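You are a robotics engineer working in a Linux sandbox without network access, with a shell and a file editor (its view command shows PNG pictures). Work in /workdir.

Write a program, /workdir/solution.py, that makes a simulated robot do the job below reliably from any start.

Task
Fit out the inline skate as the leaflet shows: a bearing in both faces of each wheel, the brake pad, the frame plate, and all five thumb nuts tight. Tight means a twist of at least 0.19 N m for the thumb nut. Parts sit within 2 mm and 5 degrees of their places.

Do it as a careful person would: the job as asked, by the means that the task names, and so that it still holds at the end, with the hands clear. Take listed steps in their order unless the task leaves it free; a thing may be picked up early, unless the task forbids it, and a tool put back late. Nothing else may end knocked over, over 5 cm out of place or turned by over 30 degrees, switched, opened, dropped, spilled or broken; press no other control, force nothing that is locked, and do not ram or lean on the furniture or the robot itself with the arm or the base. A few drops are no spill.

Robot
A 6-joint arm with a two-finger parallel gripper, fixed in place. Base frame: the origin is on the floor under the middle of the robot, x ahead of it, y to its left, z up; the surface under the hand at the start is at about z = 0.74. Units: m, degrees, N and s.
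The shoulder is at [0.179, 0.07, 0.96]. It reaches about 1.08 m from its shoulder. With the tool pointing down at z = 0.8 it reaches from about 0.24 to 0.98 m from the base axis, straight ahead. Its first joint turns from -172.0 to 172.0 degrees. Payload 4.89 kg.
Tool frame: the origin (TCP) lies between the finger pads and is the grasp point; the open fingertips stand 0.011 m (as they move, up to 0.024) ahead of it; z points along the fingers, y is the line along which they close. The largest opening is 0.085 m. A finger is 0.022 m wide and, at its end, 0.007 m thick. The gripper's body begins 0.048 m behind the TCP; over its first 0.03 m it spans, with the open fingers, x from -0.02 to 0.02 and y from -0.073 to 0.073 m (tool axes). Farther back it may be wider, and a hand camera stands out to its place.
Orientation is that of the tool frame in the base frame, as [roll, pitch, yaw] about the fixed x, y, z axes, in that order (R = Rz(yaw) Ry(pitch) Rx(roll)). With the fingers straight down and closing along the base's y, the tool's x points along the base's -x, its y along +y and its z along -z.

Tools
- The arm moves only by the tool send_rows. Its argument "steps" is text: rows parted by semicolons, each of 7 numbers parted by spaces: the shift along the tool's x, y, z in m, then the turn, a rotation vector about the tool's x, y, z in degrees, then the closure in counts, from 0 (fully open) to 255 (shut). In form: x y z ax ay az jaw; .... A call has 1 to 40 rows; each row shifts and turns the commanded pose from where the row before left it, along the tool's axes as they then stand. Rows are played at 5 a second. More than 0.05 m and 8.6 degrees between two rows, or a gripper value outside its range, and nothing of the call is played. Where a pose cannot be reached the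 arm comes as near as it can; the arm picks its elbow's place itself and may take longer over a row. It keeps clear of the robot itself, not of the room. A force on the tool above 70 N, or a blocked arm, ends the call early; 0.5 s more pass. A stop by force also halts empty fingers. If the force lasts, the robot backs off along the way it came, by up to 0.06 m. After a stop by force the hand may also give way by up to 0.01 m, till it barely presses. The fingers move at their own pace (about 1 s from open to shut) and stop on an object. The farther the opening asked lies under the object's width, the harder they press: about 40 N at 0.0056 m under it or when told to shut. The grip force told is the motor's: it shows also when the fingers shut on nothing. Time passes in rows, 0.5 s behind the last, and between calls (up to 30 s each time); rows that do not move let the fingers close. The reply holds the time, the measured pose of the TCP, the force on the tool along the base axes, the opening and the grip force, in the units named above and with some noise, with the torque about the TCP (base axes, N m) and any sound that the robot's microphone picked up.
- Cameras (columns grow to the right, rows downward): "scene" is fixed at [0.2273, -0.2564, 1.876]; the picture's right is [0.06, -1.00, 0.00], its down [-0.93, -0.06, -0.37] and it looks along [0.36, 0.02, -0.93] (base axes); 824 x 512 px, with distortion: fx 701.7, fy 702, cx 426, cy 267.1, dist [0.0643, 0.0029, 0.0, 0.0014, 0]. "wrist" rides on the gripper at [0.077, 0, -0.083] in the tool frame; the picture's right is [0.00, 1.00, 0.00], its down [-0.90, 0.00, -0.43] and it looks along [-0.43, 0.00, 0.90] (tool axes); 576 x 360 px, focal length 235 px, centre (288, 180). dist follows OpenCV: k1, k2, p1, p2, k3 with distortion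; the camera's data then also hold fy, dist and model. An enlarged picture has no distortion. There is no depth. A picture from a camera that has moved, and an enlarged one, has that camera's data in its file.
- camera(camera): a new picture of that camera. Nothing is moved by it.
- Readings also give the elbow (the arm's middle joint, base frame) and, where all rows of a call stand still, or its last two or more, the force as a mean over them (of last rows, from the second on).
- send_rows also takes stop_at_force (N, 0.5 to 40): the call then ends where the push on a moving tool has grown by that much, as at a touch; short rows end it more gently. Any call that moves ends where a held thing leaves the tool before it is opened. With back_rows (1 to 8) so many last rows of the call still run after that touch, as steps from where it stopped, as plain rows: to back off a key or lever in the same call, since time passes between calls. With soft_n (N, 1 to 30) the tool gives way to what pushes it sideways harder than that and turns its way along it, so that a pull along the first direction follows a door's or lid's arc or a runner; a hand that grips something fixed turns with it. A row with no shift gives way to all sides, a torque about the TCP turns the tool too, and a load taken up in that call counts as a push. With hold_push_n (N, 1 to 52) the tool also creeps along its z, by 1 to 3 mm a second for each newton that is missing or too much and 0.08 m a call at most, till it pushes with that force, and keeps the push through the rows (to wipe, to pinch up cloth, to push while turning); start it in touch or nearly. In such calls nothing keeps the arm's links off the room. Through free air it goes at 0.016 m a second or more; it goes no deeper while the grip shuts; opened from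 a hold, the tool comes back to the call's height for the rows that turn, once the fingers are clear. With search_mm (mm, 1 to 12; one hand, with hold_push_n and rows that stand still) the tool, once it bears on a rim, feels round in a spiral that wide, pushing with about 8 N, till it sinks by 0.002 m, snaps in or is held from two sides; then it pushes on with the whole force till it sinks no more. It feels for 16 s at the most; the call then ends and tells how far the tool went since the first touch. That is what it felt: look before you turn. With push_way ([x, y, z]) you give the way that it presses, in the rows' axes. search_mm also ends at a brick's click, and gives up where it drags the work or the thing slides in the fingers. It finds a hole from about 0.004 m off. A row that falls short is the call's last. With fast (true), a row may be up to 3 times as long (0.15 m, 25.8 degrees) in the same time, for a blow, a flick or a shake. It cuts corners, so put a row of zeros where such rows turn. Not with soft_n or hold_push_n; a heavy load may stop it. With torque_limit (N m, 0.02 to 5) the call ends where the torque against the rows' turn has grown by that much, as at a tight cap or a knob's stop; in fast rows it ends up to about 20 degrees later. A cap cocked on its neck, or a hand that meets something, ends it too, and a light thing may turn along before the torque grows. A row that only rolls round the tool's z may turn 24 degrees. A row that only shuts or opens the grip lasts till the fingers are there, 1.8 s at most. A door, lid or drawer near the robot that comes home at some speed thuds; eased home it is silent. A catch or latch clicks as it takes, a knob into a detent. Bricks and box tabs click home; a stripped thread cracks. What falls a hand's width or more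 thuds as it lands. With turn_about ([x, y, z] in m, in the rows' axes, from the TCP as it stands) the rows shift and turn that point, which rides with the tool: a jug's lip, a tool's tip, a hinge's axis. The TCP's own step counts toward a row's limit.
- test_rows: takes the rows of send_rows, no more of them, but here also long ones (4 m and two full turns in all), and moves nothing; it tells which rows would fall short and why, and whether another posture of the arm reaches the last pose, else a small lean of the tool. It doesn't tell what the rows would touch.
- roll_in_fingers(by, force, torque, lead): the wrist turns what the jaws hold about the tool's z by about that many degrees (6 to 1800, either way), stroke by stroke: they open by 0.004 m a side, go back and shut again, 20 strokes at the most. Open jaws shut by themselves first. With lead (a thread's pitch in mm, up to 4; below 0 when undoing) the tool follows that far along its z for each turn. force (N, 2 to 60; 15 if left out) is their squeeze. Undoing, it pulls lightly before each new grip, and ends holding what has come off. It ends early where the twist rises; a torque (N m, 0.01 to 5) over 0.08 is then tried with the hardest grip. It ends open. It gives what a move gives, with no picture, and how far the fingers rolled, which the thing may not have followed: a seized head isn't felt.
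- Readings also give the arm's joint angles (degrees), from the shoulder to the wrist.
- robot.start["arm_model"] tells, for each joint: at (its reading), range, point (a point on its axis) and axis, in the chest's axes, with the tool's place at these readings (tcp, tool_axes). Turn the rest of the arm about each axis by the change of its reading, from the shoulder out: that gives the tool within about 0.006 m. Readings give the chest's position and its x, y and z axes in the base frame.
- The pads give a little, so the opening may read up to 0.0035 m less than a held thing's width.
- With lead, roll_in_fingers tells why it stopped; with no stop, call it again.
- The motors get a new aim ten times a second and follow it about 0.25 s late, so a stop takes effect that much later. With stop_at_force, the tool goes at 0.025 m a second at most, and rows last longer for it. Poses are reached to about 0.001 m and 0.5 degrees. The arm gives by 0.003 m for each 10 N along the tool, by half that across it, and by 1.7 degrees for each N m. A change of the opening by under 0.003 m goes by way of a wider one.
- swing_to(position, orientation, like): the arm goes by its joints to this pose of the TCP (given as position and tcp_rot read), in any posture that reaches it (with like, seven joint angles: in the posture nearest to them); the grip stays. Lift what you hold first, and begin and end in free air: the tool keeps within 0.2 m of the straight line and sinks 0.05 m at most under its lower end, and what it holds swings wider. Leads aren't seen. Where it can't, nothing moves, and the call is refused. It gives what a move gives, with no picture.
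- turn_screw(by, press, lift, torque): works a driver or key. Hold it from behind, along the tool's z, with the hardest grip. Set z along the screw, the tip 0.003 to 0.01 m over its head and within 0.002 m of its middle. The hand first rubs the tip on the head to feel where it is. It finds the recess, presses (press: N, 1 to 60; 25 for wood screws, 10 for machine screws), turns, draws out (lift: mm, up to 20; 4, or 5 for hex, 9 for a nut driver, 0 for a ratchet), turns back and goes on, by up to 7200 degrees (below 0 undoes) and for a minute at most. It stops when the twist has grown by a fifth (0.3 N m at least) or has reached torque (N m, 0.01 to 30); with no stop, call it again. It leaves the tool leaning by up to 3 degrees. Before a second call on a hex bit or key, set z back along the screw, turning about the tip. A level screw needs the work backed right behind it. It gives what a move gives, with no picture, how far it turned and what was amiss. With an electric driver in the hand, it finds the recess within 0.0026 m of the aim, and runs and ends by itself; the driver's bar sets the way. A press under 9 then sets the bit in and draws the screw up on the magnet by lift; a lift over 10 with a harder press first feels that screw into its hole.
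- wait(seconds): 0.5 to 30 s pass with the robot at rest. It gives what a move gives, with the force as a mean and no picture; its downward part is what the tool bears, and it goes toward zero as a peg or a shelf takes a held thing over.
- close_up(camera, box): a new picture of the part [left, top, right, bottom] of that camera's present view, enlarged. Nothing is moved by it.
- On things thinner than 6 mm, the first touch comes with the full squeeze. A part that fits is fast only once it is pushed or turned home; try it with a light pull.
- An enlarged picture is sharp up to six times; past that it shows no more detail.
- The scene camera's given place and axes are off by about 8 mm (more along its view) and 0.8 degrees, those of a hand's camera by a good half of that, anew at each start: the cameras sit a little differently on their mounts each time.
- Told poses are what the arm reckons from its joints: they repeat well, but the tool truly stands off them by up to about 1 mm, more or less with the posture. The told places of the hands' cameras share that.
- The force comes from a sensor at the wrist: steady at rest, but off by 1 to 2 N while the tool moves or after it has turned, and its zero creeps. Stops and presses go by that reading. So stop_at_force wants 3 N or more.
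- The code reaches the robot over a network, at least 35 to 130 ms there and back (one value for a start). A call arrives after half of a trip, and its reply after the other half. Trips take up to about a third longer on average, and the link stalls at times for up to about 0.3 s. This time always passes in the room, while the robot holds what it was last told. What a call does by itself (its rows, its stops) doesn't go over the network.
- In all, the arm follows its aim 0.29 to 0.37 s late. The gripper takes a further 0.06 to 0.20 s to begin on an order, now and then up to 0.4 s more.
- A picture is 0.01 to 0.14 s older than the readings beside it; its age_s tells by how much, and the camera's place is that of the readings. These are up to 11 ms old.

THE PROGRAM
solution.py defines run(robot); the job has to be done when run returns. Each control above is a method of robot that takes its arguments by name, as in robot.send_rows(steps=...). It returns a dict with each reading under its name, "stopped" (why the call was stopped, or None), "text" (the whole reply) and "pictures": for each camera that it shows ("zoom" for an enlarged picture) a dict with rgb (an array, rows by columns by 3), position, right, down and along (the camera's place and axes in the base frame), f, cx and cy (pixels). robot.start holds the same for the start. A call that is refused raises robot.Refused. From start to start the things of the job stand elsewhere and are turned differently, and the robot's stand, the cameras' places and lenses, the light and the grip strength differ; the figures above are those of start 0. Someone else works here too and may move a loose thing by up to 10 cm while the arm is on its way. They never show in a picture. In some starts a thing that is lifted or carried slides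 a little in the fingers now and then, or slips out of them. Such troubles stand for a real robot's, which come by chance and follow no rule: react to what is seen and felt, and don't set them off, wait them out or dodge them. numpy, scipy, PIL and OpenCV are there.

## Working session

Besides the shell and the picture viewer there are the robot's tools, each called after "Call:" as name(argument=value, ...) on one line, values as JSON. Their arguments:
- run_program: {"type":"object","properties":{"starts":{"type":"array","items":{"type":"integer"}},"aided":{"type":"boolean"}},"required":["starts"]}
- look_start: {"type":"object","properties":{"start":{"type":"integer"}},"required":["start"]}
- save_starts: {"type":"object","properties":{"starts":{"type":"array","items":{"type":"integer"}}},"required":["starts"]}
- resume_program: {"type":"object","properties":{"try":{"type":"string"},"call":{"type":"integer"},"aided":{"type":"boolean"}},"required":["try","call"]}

Start 0 reads:
time_s: 0.0
position: [0.439, -0.3816, 1.0608]
tcp_rot: [180.0, 0.0, -179.9]
wrist_force: [0.0, 0.0, 0.0]
moment: [0.0, 0.0, 0.0]
opening: 0.0853
gripper_force: 0.0
joint angles: [-59.6, 5.0, 0.0, 96.9, 101.9, 90.0, -59.7]
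elbow: [0.0848, -0.0289, 1.383]
chest position: [-0.0001, 0.0001, 0.96]
chest axes: [[1.0, 0.0, 0.0], [0.0, 1.0, 0.0], [0.0, 0.0, 1.0]]
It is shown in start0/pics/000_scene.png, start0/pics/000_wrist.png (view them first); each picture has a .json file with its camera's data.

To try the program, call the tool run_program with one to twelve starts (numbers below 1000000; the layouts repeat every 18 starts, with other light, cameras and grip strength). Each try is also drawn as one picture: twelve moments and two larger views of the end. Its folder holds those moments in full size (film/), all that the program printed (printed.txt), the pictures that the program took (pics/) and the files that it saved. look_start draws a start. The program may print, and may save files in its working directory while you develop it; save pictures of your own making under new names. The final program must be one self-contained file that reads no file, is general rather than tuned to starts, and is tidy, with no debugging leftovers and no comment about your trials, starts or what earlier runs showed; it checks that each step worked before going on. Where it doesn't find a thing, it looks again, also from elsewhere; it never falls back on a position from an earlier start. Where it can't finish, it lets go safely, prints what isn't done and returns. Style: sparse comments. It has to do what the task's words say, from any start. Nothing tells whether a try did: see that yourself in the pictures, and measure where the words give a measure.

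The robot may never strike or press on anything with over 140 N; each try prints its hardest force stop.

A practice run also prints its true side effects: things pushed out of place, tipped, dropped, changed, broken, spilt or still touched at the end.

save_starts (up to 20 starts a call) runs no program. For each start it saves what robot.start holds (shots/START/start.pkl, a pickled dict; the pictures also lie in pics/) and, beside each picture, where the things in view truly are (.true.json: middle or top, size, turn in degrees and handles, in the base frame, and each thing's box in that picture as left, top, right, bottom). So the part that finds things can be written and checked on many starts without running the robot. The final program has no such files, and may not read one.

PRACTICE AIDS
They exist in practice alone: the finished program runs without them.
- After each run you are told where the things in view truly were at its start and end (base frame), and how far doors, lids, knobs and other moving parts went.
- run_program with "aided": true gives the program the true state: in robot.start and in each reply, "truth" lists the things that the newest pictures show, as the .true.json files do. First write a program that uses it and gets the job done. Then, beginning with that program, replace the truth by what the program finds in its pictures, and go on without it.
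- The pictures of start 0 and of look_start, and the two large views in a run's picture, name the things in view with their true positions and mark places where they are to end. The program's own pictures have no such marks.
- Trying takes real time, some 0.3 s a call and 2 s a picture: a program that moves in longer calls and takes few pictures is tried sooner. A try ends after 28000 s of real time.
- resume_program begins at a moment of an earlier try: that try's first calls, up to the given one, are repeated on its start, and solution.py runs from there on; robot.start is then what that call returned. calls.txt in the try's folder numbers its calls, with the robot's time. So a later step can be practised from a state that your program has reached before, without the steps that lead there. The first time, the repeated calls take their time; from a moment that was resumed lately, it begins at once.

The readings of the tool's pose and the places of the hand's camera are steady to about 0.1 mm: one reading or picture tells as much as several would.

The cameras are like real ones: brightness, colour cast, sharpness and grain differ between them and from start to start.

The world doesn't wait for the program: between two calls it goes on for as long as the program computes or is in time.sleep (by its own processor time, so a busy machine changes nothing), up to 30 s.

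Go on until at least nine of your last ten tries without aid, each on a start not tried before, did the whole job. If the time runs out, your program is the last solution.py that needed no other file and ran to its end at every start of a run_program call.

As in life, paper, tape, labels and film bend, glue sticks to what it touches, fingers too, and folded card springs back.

```bash
cd /workdir; ls -laR . | head -50; cat start0/pics/*.json; nproc; free -g; python3 -V; pip list 2>/dev/null | head -50
```

```text
.:
total 16
drwxr-xr-x  4 agent agent 4096 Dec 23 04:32 .
drwxr-xr-x 22 root  root  4096 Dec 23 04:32 ..
drwxr-xr-x  2 agent agent 4096 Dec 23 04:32 pics
drwxr-xr-x  3 agent agent 4096 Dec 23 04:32 start0

./pics:
total 8
drwxr-xr-x 2 agent agent 4096 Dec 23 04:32 .
drwxr-xr-x 4 agent agent 4096 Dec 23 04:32 ..

./start0:
total 12
drwxr-xr-x 3 agent agent 4096 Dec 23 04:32 .
drwxr-xr-x 4 agent agent 4096 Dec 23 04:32 ..
drwxr-xr-x 2 agent agent 4096 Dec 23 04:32 pics

./start0/pics:
total 796
drwxr-xr-x 2 agent agent   4096 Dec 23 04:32 .
drwxr-xr-x 3 agent agent   4096 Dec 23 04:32 ..
-rw-r--r-- 1 agent agent    272 Jan  1  1970 000_scene.json
-rw-r--r-- 1 agent agent 502063 Jan  1  1970 000_scene.png
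-rw-r--r-- 1 agent agent    197 Jan  1  1970 000_wrist.json
-rw-r--r-- 1 agent agent 293783 Jan  1  1970 000_wrist.png
{"position": [0.2273, -0.2564, 1.876], "right": [0.0649, -0.9979, 0.0], "down": [-0.9288, -0.0604, -0.3656], "along": [0.3648, 0.0237, -0.9308], "f": 701.7, "cx": 426.0, "cy": 267.1, "fy": 702.0, "dist": [0.0643, 0.0029, 0.0, 0.0014, 0], "model": "radial", "age_s": 0.016}{"position": [0.362, -0.3822, 1.1429], "right": [0.0017, 1.0, -0.0008], "down": [0.9021, -0.0012, 0.4314], "along": [0.4314, -0.0015, -0.9021], "f": 234.7, "cx": 288.0, "cy": 180.0, "age_s": 0.027}2
               total        used        free      shared  buff/cache   available
Mem:               3           0           3           0           0           3
Swap:              0           0           0
Python 3.13.15
```

View /workdir/start0/pics/000_scene.png

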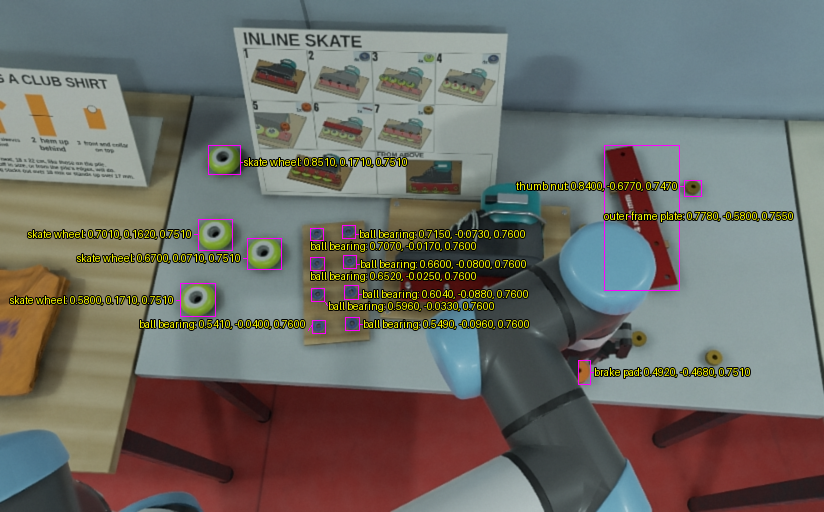

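View /workdir/start0/pics/000_wrist.png

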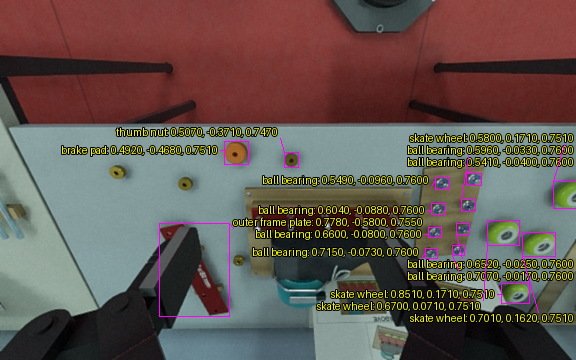

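Call:
save_starts(starts=[0,1,2,3,4,5,6,7,8,9,10,11,12,13,14,15,16,17])

```text
shots/0: start.pkl, pics/000_scene.true.json, pics/000_wrist.true.json
shots/1: start.pkl, pics/000_scene.true.json, pics/000_wrist.true.json
shots/2: start.pkl, pics/000_scene.true.json, pics/000_wrist.true.json
shots/3: start.pkl, pics/000_scene.true.json, pics/000_wrist.true.json
shots/4: start.pkl, pics/000_scene.true.json, pics/000_wrist.true.json
shots/5: start.pkl, pics/000_scene.true.json, pics/000_wrist.true.json
shots/6: start.pkl, pics/000_scene.true.json, pics/000_wrist.true.json
shots/7: start.pkl, pics/000_scene.true.json, pics/000_wrist.true.json
shots/8: start.pkl, pics/000_scene.true.json, pics/000_wrist.true.json
shots/9: start.pkl, pics/000_scene.true.json, pics/000_wrist.true.json
shots/10: start.pkl, pics/000_scene.true.json, pics/000_wrist.true.json
shots/11: start.pkl, pics/000_scene.true.json, pics/000_wrist.true.json
shots/12: start.pkl, pics/000_scene.true.json, pics/000_wrist.true.json
shots/13: start.pkl, pics/000_scene.true.json, pics/000_wrist.true.json
shots/14: start.pkl, pics/000_scene.true.json, pics/000_wrist.true.json
shots/15: start.pkl, pics/000_scene.true.json, pics/000_wrist.true.json
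shots/16: start.pkl, pics/000_scene.true.json, pics/000_wrist.true.json
shots/17: start.pkl, pics/000_scene.true.json, pics/000_wrist.true.json
```

Call:
look_start(start=1)

```text
time_s: 0.0
position: [0.5589, 0.0451, 1.1248]
tcp_rot: [-180.0, 0.1, 180.0]
wrist_force: [0.0, 0.0, 0.0]
moment: [0.0, 0.0, 0.0]
opening: 0.0852
gripper_force: 0.2
joint angles: [-10.4, -1.2, 0.0, 93.9, 92.8, 90.0, -10.4]
elbow: [0.052, 0.009, 1.3848]
chest position: [0.0001, -0.0, 0.9601]
chest axes: [[1.0, 0.0, 0.0], [0.0, 1.0, 0.0], [0.0, 0.0, 1.0]]
pictures: runs/002_start1/pics/000_scene.png, runs/002_start1/pics/000_wrist.png
```

```bash
cd /workdir; ls -R shots/0; cat shots/0/pics/000_scene.true.json; echo; cat shots/0/pics/000_wrist.true.json; echo; python3 -c "
import pickle
d=pickle.load(open('shots/0/start.pkl','rb'))
for k,v in d.items():
    if k!='pictures': print(k,repr(v))
for k,v in d['pictures'].items(): print(k,{a:(b if a!='rgb' else b.shape) for a,b in v.items()})
"; python3 -c "import cv2,scipy,numpy;print(cv2.__version__,scipy.__version__,numpy.__version__)"
```

```text
shots/0:
pics
start.pkl

shots/0/pics:
000_scene.json
000_scene.png
000_scene.true.json
000_wrist.json
000_wrist.png
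000_wrist.true.json
{"time_s": 0.0, "things": [{"name": "ball bearing", "centre": [0.541, -0.04, 0.76], "size": [0.022, 0.021, 0.007], "yaw": -82.0, "tilt": 0, "foot_top_z": [0.757, 0.764], "box": [312, 320, 325, 333]}, {"name": "ball bearing", "centre": [0.549, -0.096, 0.76], "size": [0.022, 0.021, 0.007], "yaw": -82.0, "tilt": 0, "foot_top_z": [0.757, 0.764], "box": [345, 317, 359, 330]}, {"name": "ball bearing", "centre": [0.596, -0.033, 0.76], "size": [0.022, 0.021, 0.007], "yaw": -82.0, "tilt": 0, "foot_top_z": [0.757, 0.764], "box": [311, 288, 324, 301]}, {"name": "ball bearing", "centre": [0.604, -0.088, 0.76], "size": [0.022, 0.021, 0.007], "yaw": -82.0, "tilt": 0, "foot_top_z": [0.757, 0.764], "box": [344, 285, 358, 299]}, {"name": "ball bearing", "centre": [0.652, -0.025, 0.76], "size": [0.022, 0.021, 0.007], "yaw": -82.0, "tilt": 0, "foot_top_z": [0.757, 0.764], "box": [310, 257, 324, 270]}, {"name": "ball bearing", "centre": [0.66, -0.08, 0.76], "size": [0.022, 0.021, 0.007], "yaw": -82.0, "tilt": 0, "foot_top_z": [0.757, 0.764], "box": [343, 255, 356, 268]}, {"name": "ball bearing", "centre": [0.707, -0.017, 0.76], "size": [0.022, 0.021, 0.007], "yaw": -82.0, "tilt": 0, "foot_top_z": [0.757, 0.764], "box": [310, 228, 323, 240]}, {"name": "ball bearing", "centre": [0.715, -0.073, 0.76], "size": [0.022, 0.021, 0.007], "yaw": -82.0, "tilt": 0, "foot_top_z": [0.757, 0.764], "box": [342, 225, 355, 238]}, {"name": "skate wheel", "centre": [0.851, 0.171, 0.751], "size": [0.058, 0.058, 0.022], "yaw": -152.0, "tilt": 0, "foot_top_z": [0.74, 0.762], "box": [208, 145, 240, 174]}, {"name": "skate wheel", "centre": [0.58, 0.171, 0.751], "size": [0.058, 0.058, 0.022], "yaw": 70.0, "tilt": 0, "foot_top_z": [0.74, 0.762], "box": [180, 283, 215, 316]}, {"name": "skate wheel",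 "centre": [0.67, 0.071, 0.751], "size": [0.058, 0.058, 0.022], "yaw": -60.0, "tilt": 0, "foot_top_z": [0.74, 0.762], "box": [247, 238, 281, 269]}, {"name": "skate wheel", "centre": [0.701, 0.162, 0.751], "size": [0.058, 0.058, 0.022], "yaw": -7.0, "tilt": 0, "foot_top_z": [0.74, 0.762], "box": [198, 219, 232, 250]}, {"name": "brake pad", "centre": [0.492, -0.468, 0.751], "size": [0.038, 0.036, 0.022], "yaw": 2.0, "tilt": 0, "foot_top_z": [0.74, 0.762], "box": [578, 360, 590, 384]}, {"name": "outer frame plate", "centre": [0.778, -0.58, 0.755], "size": [0.272, 0.05, 0.006], "yaw": 14.0, "tilt": 0, "foot_top_z": [0.752, 0.758], "box": [604, 145, 679, 290]}, {"name": "thumb nut", "centre": [0.507, -0.371, 0.747], "size": [0.025, 0.025, 0.014], "yaw": -39.0, "tilt": 0, "foot_top_z": [0.74, 0.754]}, {"name": "thumb nut", "centre": [0.84, -0.677, 0.747], "size": [0.025, 0.025, 0.014], "yaw": 168.0, "tilt": 0, "foot_top_z": [0.74, 0.754], "box": [684, 180, 701, 196]}]}
{"time_s": 0.0, "things": [{"name": "ball bearing", "centre": [0.541, -0.04, 0.76], "size": [0.022, 0.021, 0.007], "yaw": -82.0, "tilt": 0, "foot_top_z": [0.757, 0.764], "box": [466, 173, 481, 185]}, {"name": "ball bearing", "centre": [0.549, -0.096, 0.76], "size": [0.022, 0.021, 0.007], "yaw": -82.0, "tilt": 0, "foot_top_z": [0.757, 0.764], "box": [435, 177, 449, 189]}, {"name": "ball bearing", "centre": [0.596, -0.033, 0.76], "size": [0.022, 0.021, 0.007], "yaw": -82.0, "tilt": 0, "foot_top_z": [0.757, 0.764], "box": [461, 199, 475, 211]}, {"name": "ball bearing", "centre": [0.604, -0.088, 0.76], "size": [0.022, 0.021, 0.007], "yaw": -82.0, "tilt": 0, "foot_top_z": [0.757, 0.764], "box": [431, 203, 445, 214]}, {"name": "ball bearing", "centre": [0.652, -0.025, 0.76], "size": [0.022, 0.021, 0.007], "yaw": -82.0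, "tilt": 0, "foot_top_z": [0.757, 0.764], "box": [456, 223, 469, 234]}, {"name": "ball bearing", "centre": [0.66, -0.08, 0.76], "size": [0.022, 0.021, 0.007], "yaw": -82.0, "tilt": 0, "foot_top_z": [0.757, 0.764], "box": [428, 227, 441, 237]}, {"name": "ball bearing", "centre": [0.707, -0.017, 0.76], "size": [0.022, 0.021, 0.007], "yaw": -82.0, "tilt": 0, "foot_top_z": [0.757, 0.764], "box": [452, 245, 464, 255]}, {"name": "ball bearing", "centre": [0.715, -0.073, 0.76], "size": [0.022, 0.021, 0.007], "yaw": -82.0, "tilt": 0, "foot_top_z": [0.757, 0.764], "box": [425, 248, 437, 258]}, {"name": "skate wheel", "centre": [0.851, 0.171, 0.751], "size": [0.058, 0.058, 0.022], "yaw": -152.0, "tilt": 0, "foot_top_z": [0.74, 0.762], "box": [501, 283, 529, 303]}, {"name": "skate wheel", "centre": [0.58, 0.171, 0.751], "size": [0.058, 0.058, 0.022], "yaw": 70.0, "tilt": 0, "foot_top_z": [0.74, 0.762], "box": [553, 181, 576, 208]}, {"name": "skate wheel", "centre": [0.67, 0.071, 0.751], "size": [0.058, 0.058, 0.022], "yaw": -60.0, "tilt": 0, "foot_top_z": [0.74, 0.762], "box": [487, 220, 519, 245]}, {"name": "skate wheel", "centre": [0.701, 0.162, 0.751], "size": [0.058, 0.058, 0.022], "yaw": -7.0, "tilt": 0, "foot_top_z": [0.74, 0.762], "box": [522, 232, 555, 256]}, {"name": "brake pad", "centre": [0.492, -0.468, 0.751], "size": [0.038, 0.036, 0.022], "yaw": 2.0, "tilt": 0, "foot_top_z": [0.74, 0.762], "box": [224, 141, 248, 164]}, {"name": "outer frame plate", "centre": [0.778, -0.58, 0.755], "size": [0.272, 0.05, 0.006], "yaw": 14.0, "tilt": 0, "foot_top_z": [0.752, 0.758], "box": [159, 223, 229, 316]}, {"name": "thumb nut", "centre": [0.507, -0.371, 0.747], "size": [0.025, 0.025, 0.014], "yaw": -39.0, "tilt": 0, "foot_top_z": [0.74, 0.754], "box": [284, 152, 298, 167]}, {"name":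 "thumb nut", "centre": [0.84, -0.677, 0.747], "size": [0.025, 0.025, 0.014], "yaw": 168.0, "tilt": 0, "foot_top_z": [0.74, 0.754]}]}
stopped None
text 'time_s: 0.0\nposition: [0.439, -0.3816, 1.0608]\ntcp_rot: [180.0, 0.0, -179.9]\nwrist_force: [0.0, 0.0, 0.0]\nmoment: [0.0, 0.0, 0.0]\nopening: 0.0853\ngripper_force: 0.0\njoint angles: [-59.6, 5.0, 0.0, 96.9, 101.9, 90.0, -59.7]\nelbow: [0.0848, -0.0289, 1.383]\nchest position: [-0.0001, 0.0001, 0.96]\nchest axes: [[1.0, 0.0, 0.0], [0.0, 1.0, 0.0], [0.0, 0.0, 1.0]]'
time_s 0.0
position [0.439, -0.3816, 1.0608]
tcp_rot [180.0, 0.0, -179.9]
wrist_force [0.0, 0.0, 0.0]
moment [0.0, 0.0, 0.0]
opening 0.0853
gripper_force 0.0
joint angles [-59.6, 5.0, 0.0, 96.9, 101.9, 90.0, -59.7]
elbow [0.0848, -0.0289, 1.383]
chest position [-0.0001, 0.0001, 0.96]
chest axes [[1.0, 0.0, 0.0], [0.0, 1.0, 0.0], [0.0, 0.0, 1.0]]
arm_model {'at': [-59.61, 5.02, 0.0, 96.85, 101.92, 89.98, -59.66], 'range': [[-170.0, 170.0], [-95.0, 112.0], [0.0, 0.0], [2.0, 164.0], [-66.0, 273.0], [-170.0, 170.0], [-175.0, 175.0]], 'point': [[0.06, 0.0, 0.0], [0.179, 0.0698, 0.0], [0.179, 0.0698, 0.0], [0.0849, -0.0286, 0.4234], [0.2789, -0.3595, 0.3427], [0.3885, -0.2952, 0.3427], [0.4391, -0.3815, 0.2428]], 'axis': [[0.0, 0.0, 1.0], [0.8626, 0.5059, 0.0], [0.0, 0.0, 0.0], [0.8626, 0.5059, 0.0], [-0.8626, -0.5059, 0.0], [-0.5059, 0.8626, -0.0009], [0.0008, -0.0005, -1.0]], 'slides': [False, False, False, False, False, False, False], 'tcp': [0.4393, -0.3816, 0.1008], 'tool_axes': [[-1.0, -0.0009, -0.0008], [-0.0009, 1.0, -0.0005], [0.0008, -0.0005, -1.0]]}
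scene {'position': array([ 0.2273, -0.2564,  1.876 ]), 'right': array([ 0.0649, -0.9979,  0.    ]), 'down': array([-0.9288, -0.0604, -0.3656]), 'along': array([ 0.3648,  0.0237, -0.9308]), 'f': 701.7, 'cx': 426.0, 'cy': 267.1, 'fy': 702.0, 'dist': array([0.0643, 0.0029, 0.    , 0.0014, 0.    ]), 'model': 'radial', 'age_s': 0.016, 'rgb': (512, 824, 3)}
wrist {'position': array([ 0.362 , -0.3822,  1.1429]), 'right': array([ 1.7e-03,  1.0e+00, -8.0e-04]), 'down': array([ 0.9021, -0.0012,  0.4314]), 'along': array([ 0.4314, -0.0015, -0.9021]), 'f': 234.7, 'cx': 288.0, 'cy': 180.0, 'age_s': 0.027, 'rgb': (360, 576, 3)}
4.12.0 1.16.1 2.3.5
```

View /workdir/runs/002_start1/pics/000_scene.png

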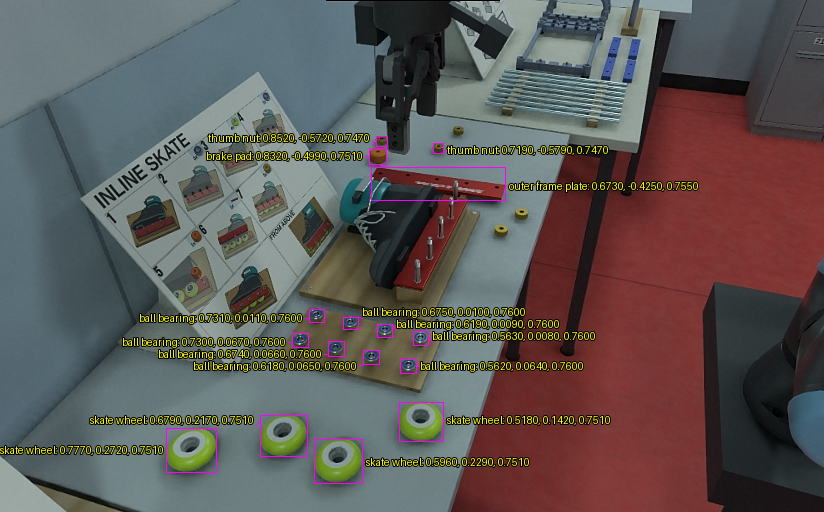

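```bash
cd /workdir; mkdir -p view; python3 -c "
import pickle,numpy as np,cv2
from PIL import Image
for g in range(3):
    ims=[]
    for s in range(g*6,g*6+6):
        d=pickle.load(open(f'shots/{s}/start.pkl','rb'))
        im=d['pictures']['scene']['rgb'].copy()
        print(s,d['position'],d['tcp_rot'],d['joint angles'],d['pictures']['scene']['position'],d['pictures']['scene']['along'],d['pictures']['scene']['f'],im.shape,d['pictures']['wrist']['f'],d['pictures']['wrist']['rgb'].shape, d['arm_model']['point'][1], list(d['pictures']['wrist'].keys()))
        im=cv2.resize(im,(824,512))
        cv2.putText(im,str(s),(10,30),0,1,(255,255,0),2)
        ims.append(im)
    Image.fromarray(np.vstack([np.hstack(ims[i*2:i*2+2]) for i in range(3)])).save(f'view/m{g}.png')
"
```

```text
0 [0.439, -0.3816, 1.0608] [180.0, 0.0, -179.9] [-59.6, 5.0, 0.0, 96.9, 101.9, 90.0, -59.7] [ 0.2273 -0.2564  1.876 ] [ 0.3648  0.0237 -0.9308] 701.7 (512, 824, 3) 234.7 (360, 576, 3) [0.179, 0.0698, 0.0] ['position', 'right', 'down', 'along', 'f', 'cx', 'cy', 'age_s', 'rgb']
1 [0.5589, 0.0451, 1.1248] [-180.0, 0.1, 180.0] [-10.4, -1.2, 0.0, 93.9, 92.8, 90.0, -10.4] [0.3527 0.6507 1.4391] [ 0.2386 -0.739  -0.6301] 631.0 (512, 824, 3) 234.7 (360, 576, 3) [0.0848, 0.1358, 0.0] ['position', 'right', 'down', 'along', 'f', 'cx', 'cy', 'age_s', 'rgb']
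2 [0.3975, -0.4291, 1.0804] [-180.0, 0.0, 180.0] [-66.0, 5.7, 0.0, 93.2, 98.8, 90.0, -66.0] [ 0.3246 -0.1912  1.8741] [ 0.2915  0.1431 -0.9458] 599.8 (512, 824, 3) 234.7 (360, 576, 3) [0.1861, 0.0561, 0.0] ['position', 'right', 'down', 'along', 'f', 'cx', 'cy', 'age_s', 'rgb']
3 [0.3927, -0.4838, 1.0417] [-179.9, 0.0, -179.8] [-68.7, 12.3, 0.0, 91.3, 103.6, 90.0, -68.8] [0.2536 0.4953 1.643 ] [ 0.3299 -0.4945 -0.8041] 576.0 (512, 824, 3) 234.7 (360, 576, 3) [0.1886, 0.0501, 0.0] ['position', 'right', 'down', 'along', 'f', 'cx', 'cy', 'age_s', 'rgb']
4 [0.4396, 0.3315, 1.08] [180.0, 0.1, 180.0] [25.7, -0.2, 0.0, 99.4, 99.3, 90.0, 25.8] [0.3712 0.1337 1.8669] [ 0.3172 -0.1189 -0.9409] 703.5 (512, 824, 3) 234.7 (360, 576, 3) [0.0001, 0.1243, 0.0] ['position', 'right', 'down', 'along', 'f', 'cx', 'cy', 'age_s', 'rgb']
5 [0.4893, 0.2315, 1.0828] [-180.0, 0.0, -179.9] [12.4, -2.5, 0.0, 101.3, 98.8, 90.0, 12.3] [ 0.1586 -0.7852  1.6278] [ 0.4494  0.5164 -0.7289] 637.3 (512, 824, 3) 234.7 (360, 576, 3) [0.0304, 0.1348, 0.0] ['position', 'right', 'down', 'along', 'f', 'cx', 'cy', 'age_s', 'rgb']
6 [0.6257, -0.1053, 1.0711] [180.0, 0.0, -180.0] [-24.0, 9.9, 0.0, 89.7, 99.6, 90.0, -24.0] [0.5112 0.802  1.7728] [ 0.0159 -0.7135 -0.7004] 703.5 (512, 824, 3) 234.7 (360, 576, 3) [0.1161, 0.1261, 0.0] ['position', 'right', 'down', 'along', 'f', 'cx', 'cy', 'age_s', 'rgb']
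7 [0.3477, -0.4036, 1.0648] [-179.9, 0.1, -179.9] [-70.3, -1.0, 0.0, 102.5, 101.6, 89.9, -70.3] [ 0.2806 -0.3732  1.9091] [ 0.2841  0.1726 -0.9431] 682.4 (512, 824, 3) 234.7 (360, 576, 3) [0.1899, 0.0466, 0.0] ['position', 'right', 'down', 'along', 'f', 'cx', 'cy', 'age_s', 'rgb']
8 [0.5968, 0.0751, 1.0451] [-180.0, 0.0, -179.9] [-6.4, 6.1, 0.0, 98.0, 104.1, 90.0, -6.4] [ 0.1666 -0.7664  1.6378] [ 0.3877  0.4765 -0.7891] 551.1 (512, 824, 3) 234.7 (360, 576, 3) [0.0753, 0.1371, 0.0] ['position', 'right', 'down', 'along', 'f', 'cx', 'cy', 'age_s', 'rgb']
9 [0.3783, 0.2125, 1.1244] [-179.9, -0.1, -179.9] [13.3, -18.2, 0.0, 107.8, 89.5, 90.1, 13.2] [ 0.3509 -0.1874  1.9072] [ 0.2531  0.0805 -0.9641] 703.5 (512, 824, 3) 234.7 (360, 576, 3) [0.0283, 0.1343, 0.0] ['position', 'right', 'down', 'along', 'f', 'cx', 'cy', 'age_s', 'rgb']
10 [0.5948, -0.2363, 1.093] [-180.0, 0.0, -179.9] [-37.1, 10.8, 0.0, 85.5, 96.3, 90.0, -37.2] [ 0.4292 -0.0792  1.9087] [ 0.252   0.0323 -0.9672] 637.5 (512, 824, 3) 234.7 (360, 576, 3) [0.1432, 0.1101, 0.0] ['position', 'right', 'down', 'along', 'f', 'cx', 'cy', 'age_s', 'rgb']
11 [0.557, -0.0608, 1.1208] [-180.0, 0.0, 180.0] [-22.5, -1.2, 0.0, 94.4, 93.2, 90.0, -22.5] [ 0.3071 -0.1713  1.8693] [ 0.2944 -0.1714 -0.9402] 703.5 (512, 824, 3) 234.7 (360, 576, 3) [0.1128, 0.1275, 0.0] ['position', 'right', 'down', 'along', 'f', 'cx', 'cy', 'age_s', 'rgb']
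12 [0.4275, -0.1976, 1.1061] [-179.9, -0.1, -179.9] [-46.9, -13.0, 0.0, 106.8, 93.7, 90.1, -47.1] [0.0992 0.5452 1.163 ] [ 0.5661 -0.753  -0.3355] 614.5 (512, 824, 3) 234.7 (360, 576, 3) [0.1608, 0.0942, 0.0] ['position', 'right', 'down', 'along', 'f', 'cx', 'cy', 'age_s', 'rgb']
13 [0.5351, 0.1662, 1.0942] [-179.9, 0.0, -180.0] [3.9, -0.5, 0.0, 97.7, 97.1, 90.1, 3.9] [ 0.3082 -0.1825  1.8794] [ 0.2897 -0.0597 -0.9552] 703.5 (512, 824, 3) 234.7 (360, 576, 3) [0.0507, 0.1377, 0.0] ['position', 'right', 'down', 'along', 'f', 'cx', 'cy', 'age_s', 'rgb']
14 [0.515, -0.2694, 1.0271] [-180.0, 0.0, -179.9] [-45.3, 5.0, 0.0, 102.0, 106.9, 90.0, -45.4] [ 0.2628 -0.1054  1.906 ] [ 0.2758 -0.0231 -0.9609] 703.5 (512, 824, 3) 234.7 (360, 576, 3) [0.1582, 0.097, 0.0] ['position', 'right', 'down', 'along', 'f', 'cx', 'cy', 'age_s', 'rgb']
15 [0.3169, -0.3126, 1.06] [-180.0, 0.0, -179.9] [-69.9, -14.1, 0.0, 114.4, 100.3, 90.0, -70.0] [ 0.2308 -0.173   1.8208] [ 0.3224 -0.0585 -0.9448] 703.5 (512, 824, 3) 234.7 (360, 576, 3) [0.1896, 0.0474, 0.0] ['position', 'right', 'down', 'along', 'f', 'cx', 'cy', 'age_s', 'rgb']
16 [0.4243, -0.4175, 1.0869] [180.0, 0.0, 180.0] [-62.9, 6.6, 0.0, 91.2, 97.8, 90.0, -62.9] [ 0.3644 -0.0177  1.8424] [ 0.2264 -0.0994 -0.969 ] 573.6 (512, 824, 3) 234.7 (360, 576, 3) [0.1829, 0.0628, 0.0] ['position', 'right', 'down', 'along', 'f', 'cx', 'cy', 'age_s', 'rgb']
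17 [0.4671, -0.2728, 1.065] [-180.0, 0.0, -179.9] [-49.7, -1.7, 0.0, 103.2, 101.5, 90.0, -49.8] [0.7012 0.5883 1.4925] [ 0.0146 -0.7614 -0.6481] 544.1 (512, 824, 3) 234.7 (360, 576, 3) [0.1652, 0.0893, 0.0] ['position', 'right', 'down', 'along', 'f', 'cx', 'cy', 'age_s', 'rgb']
```

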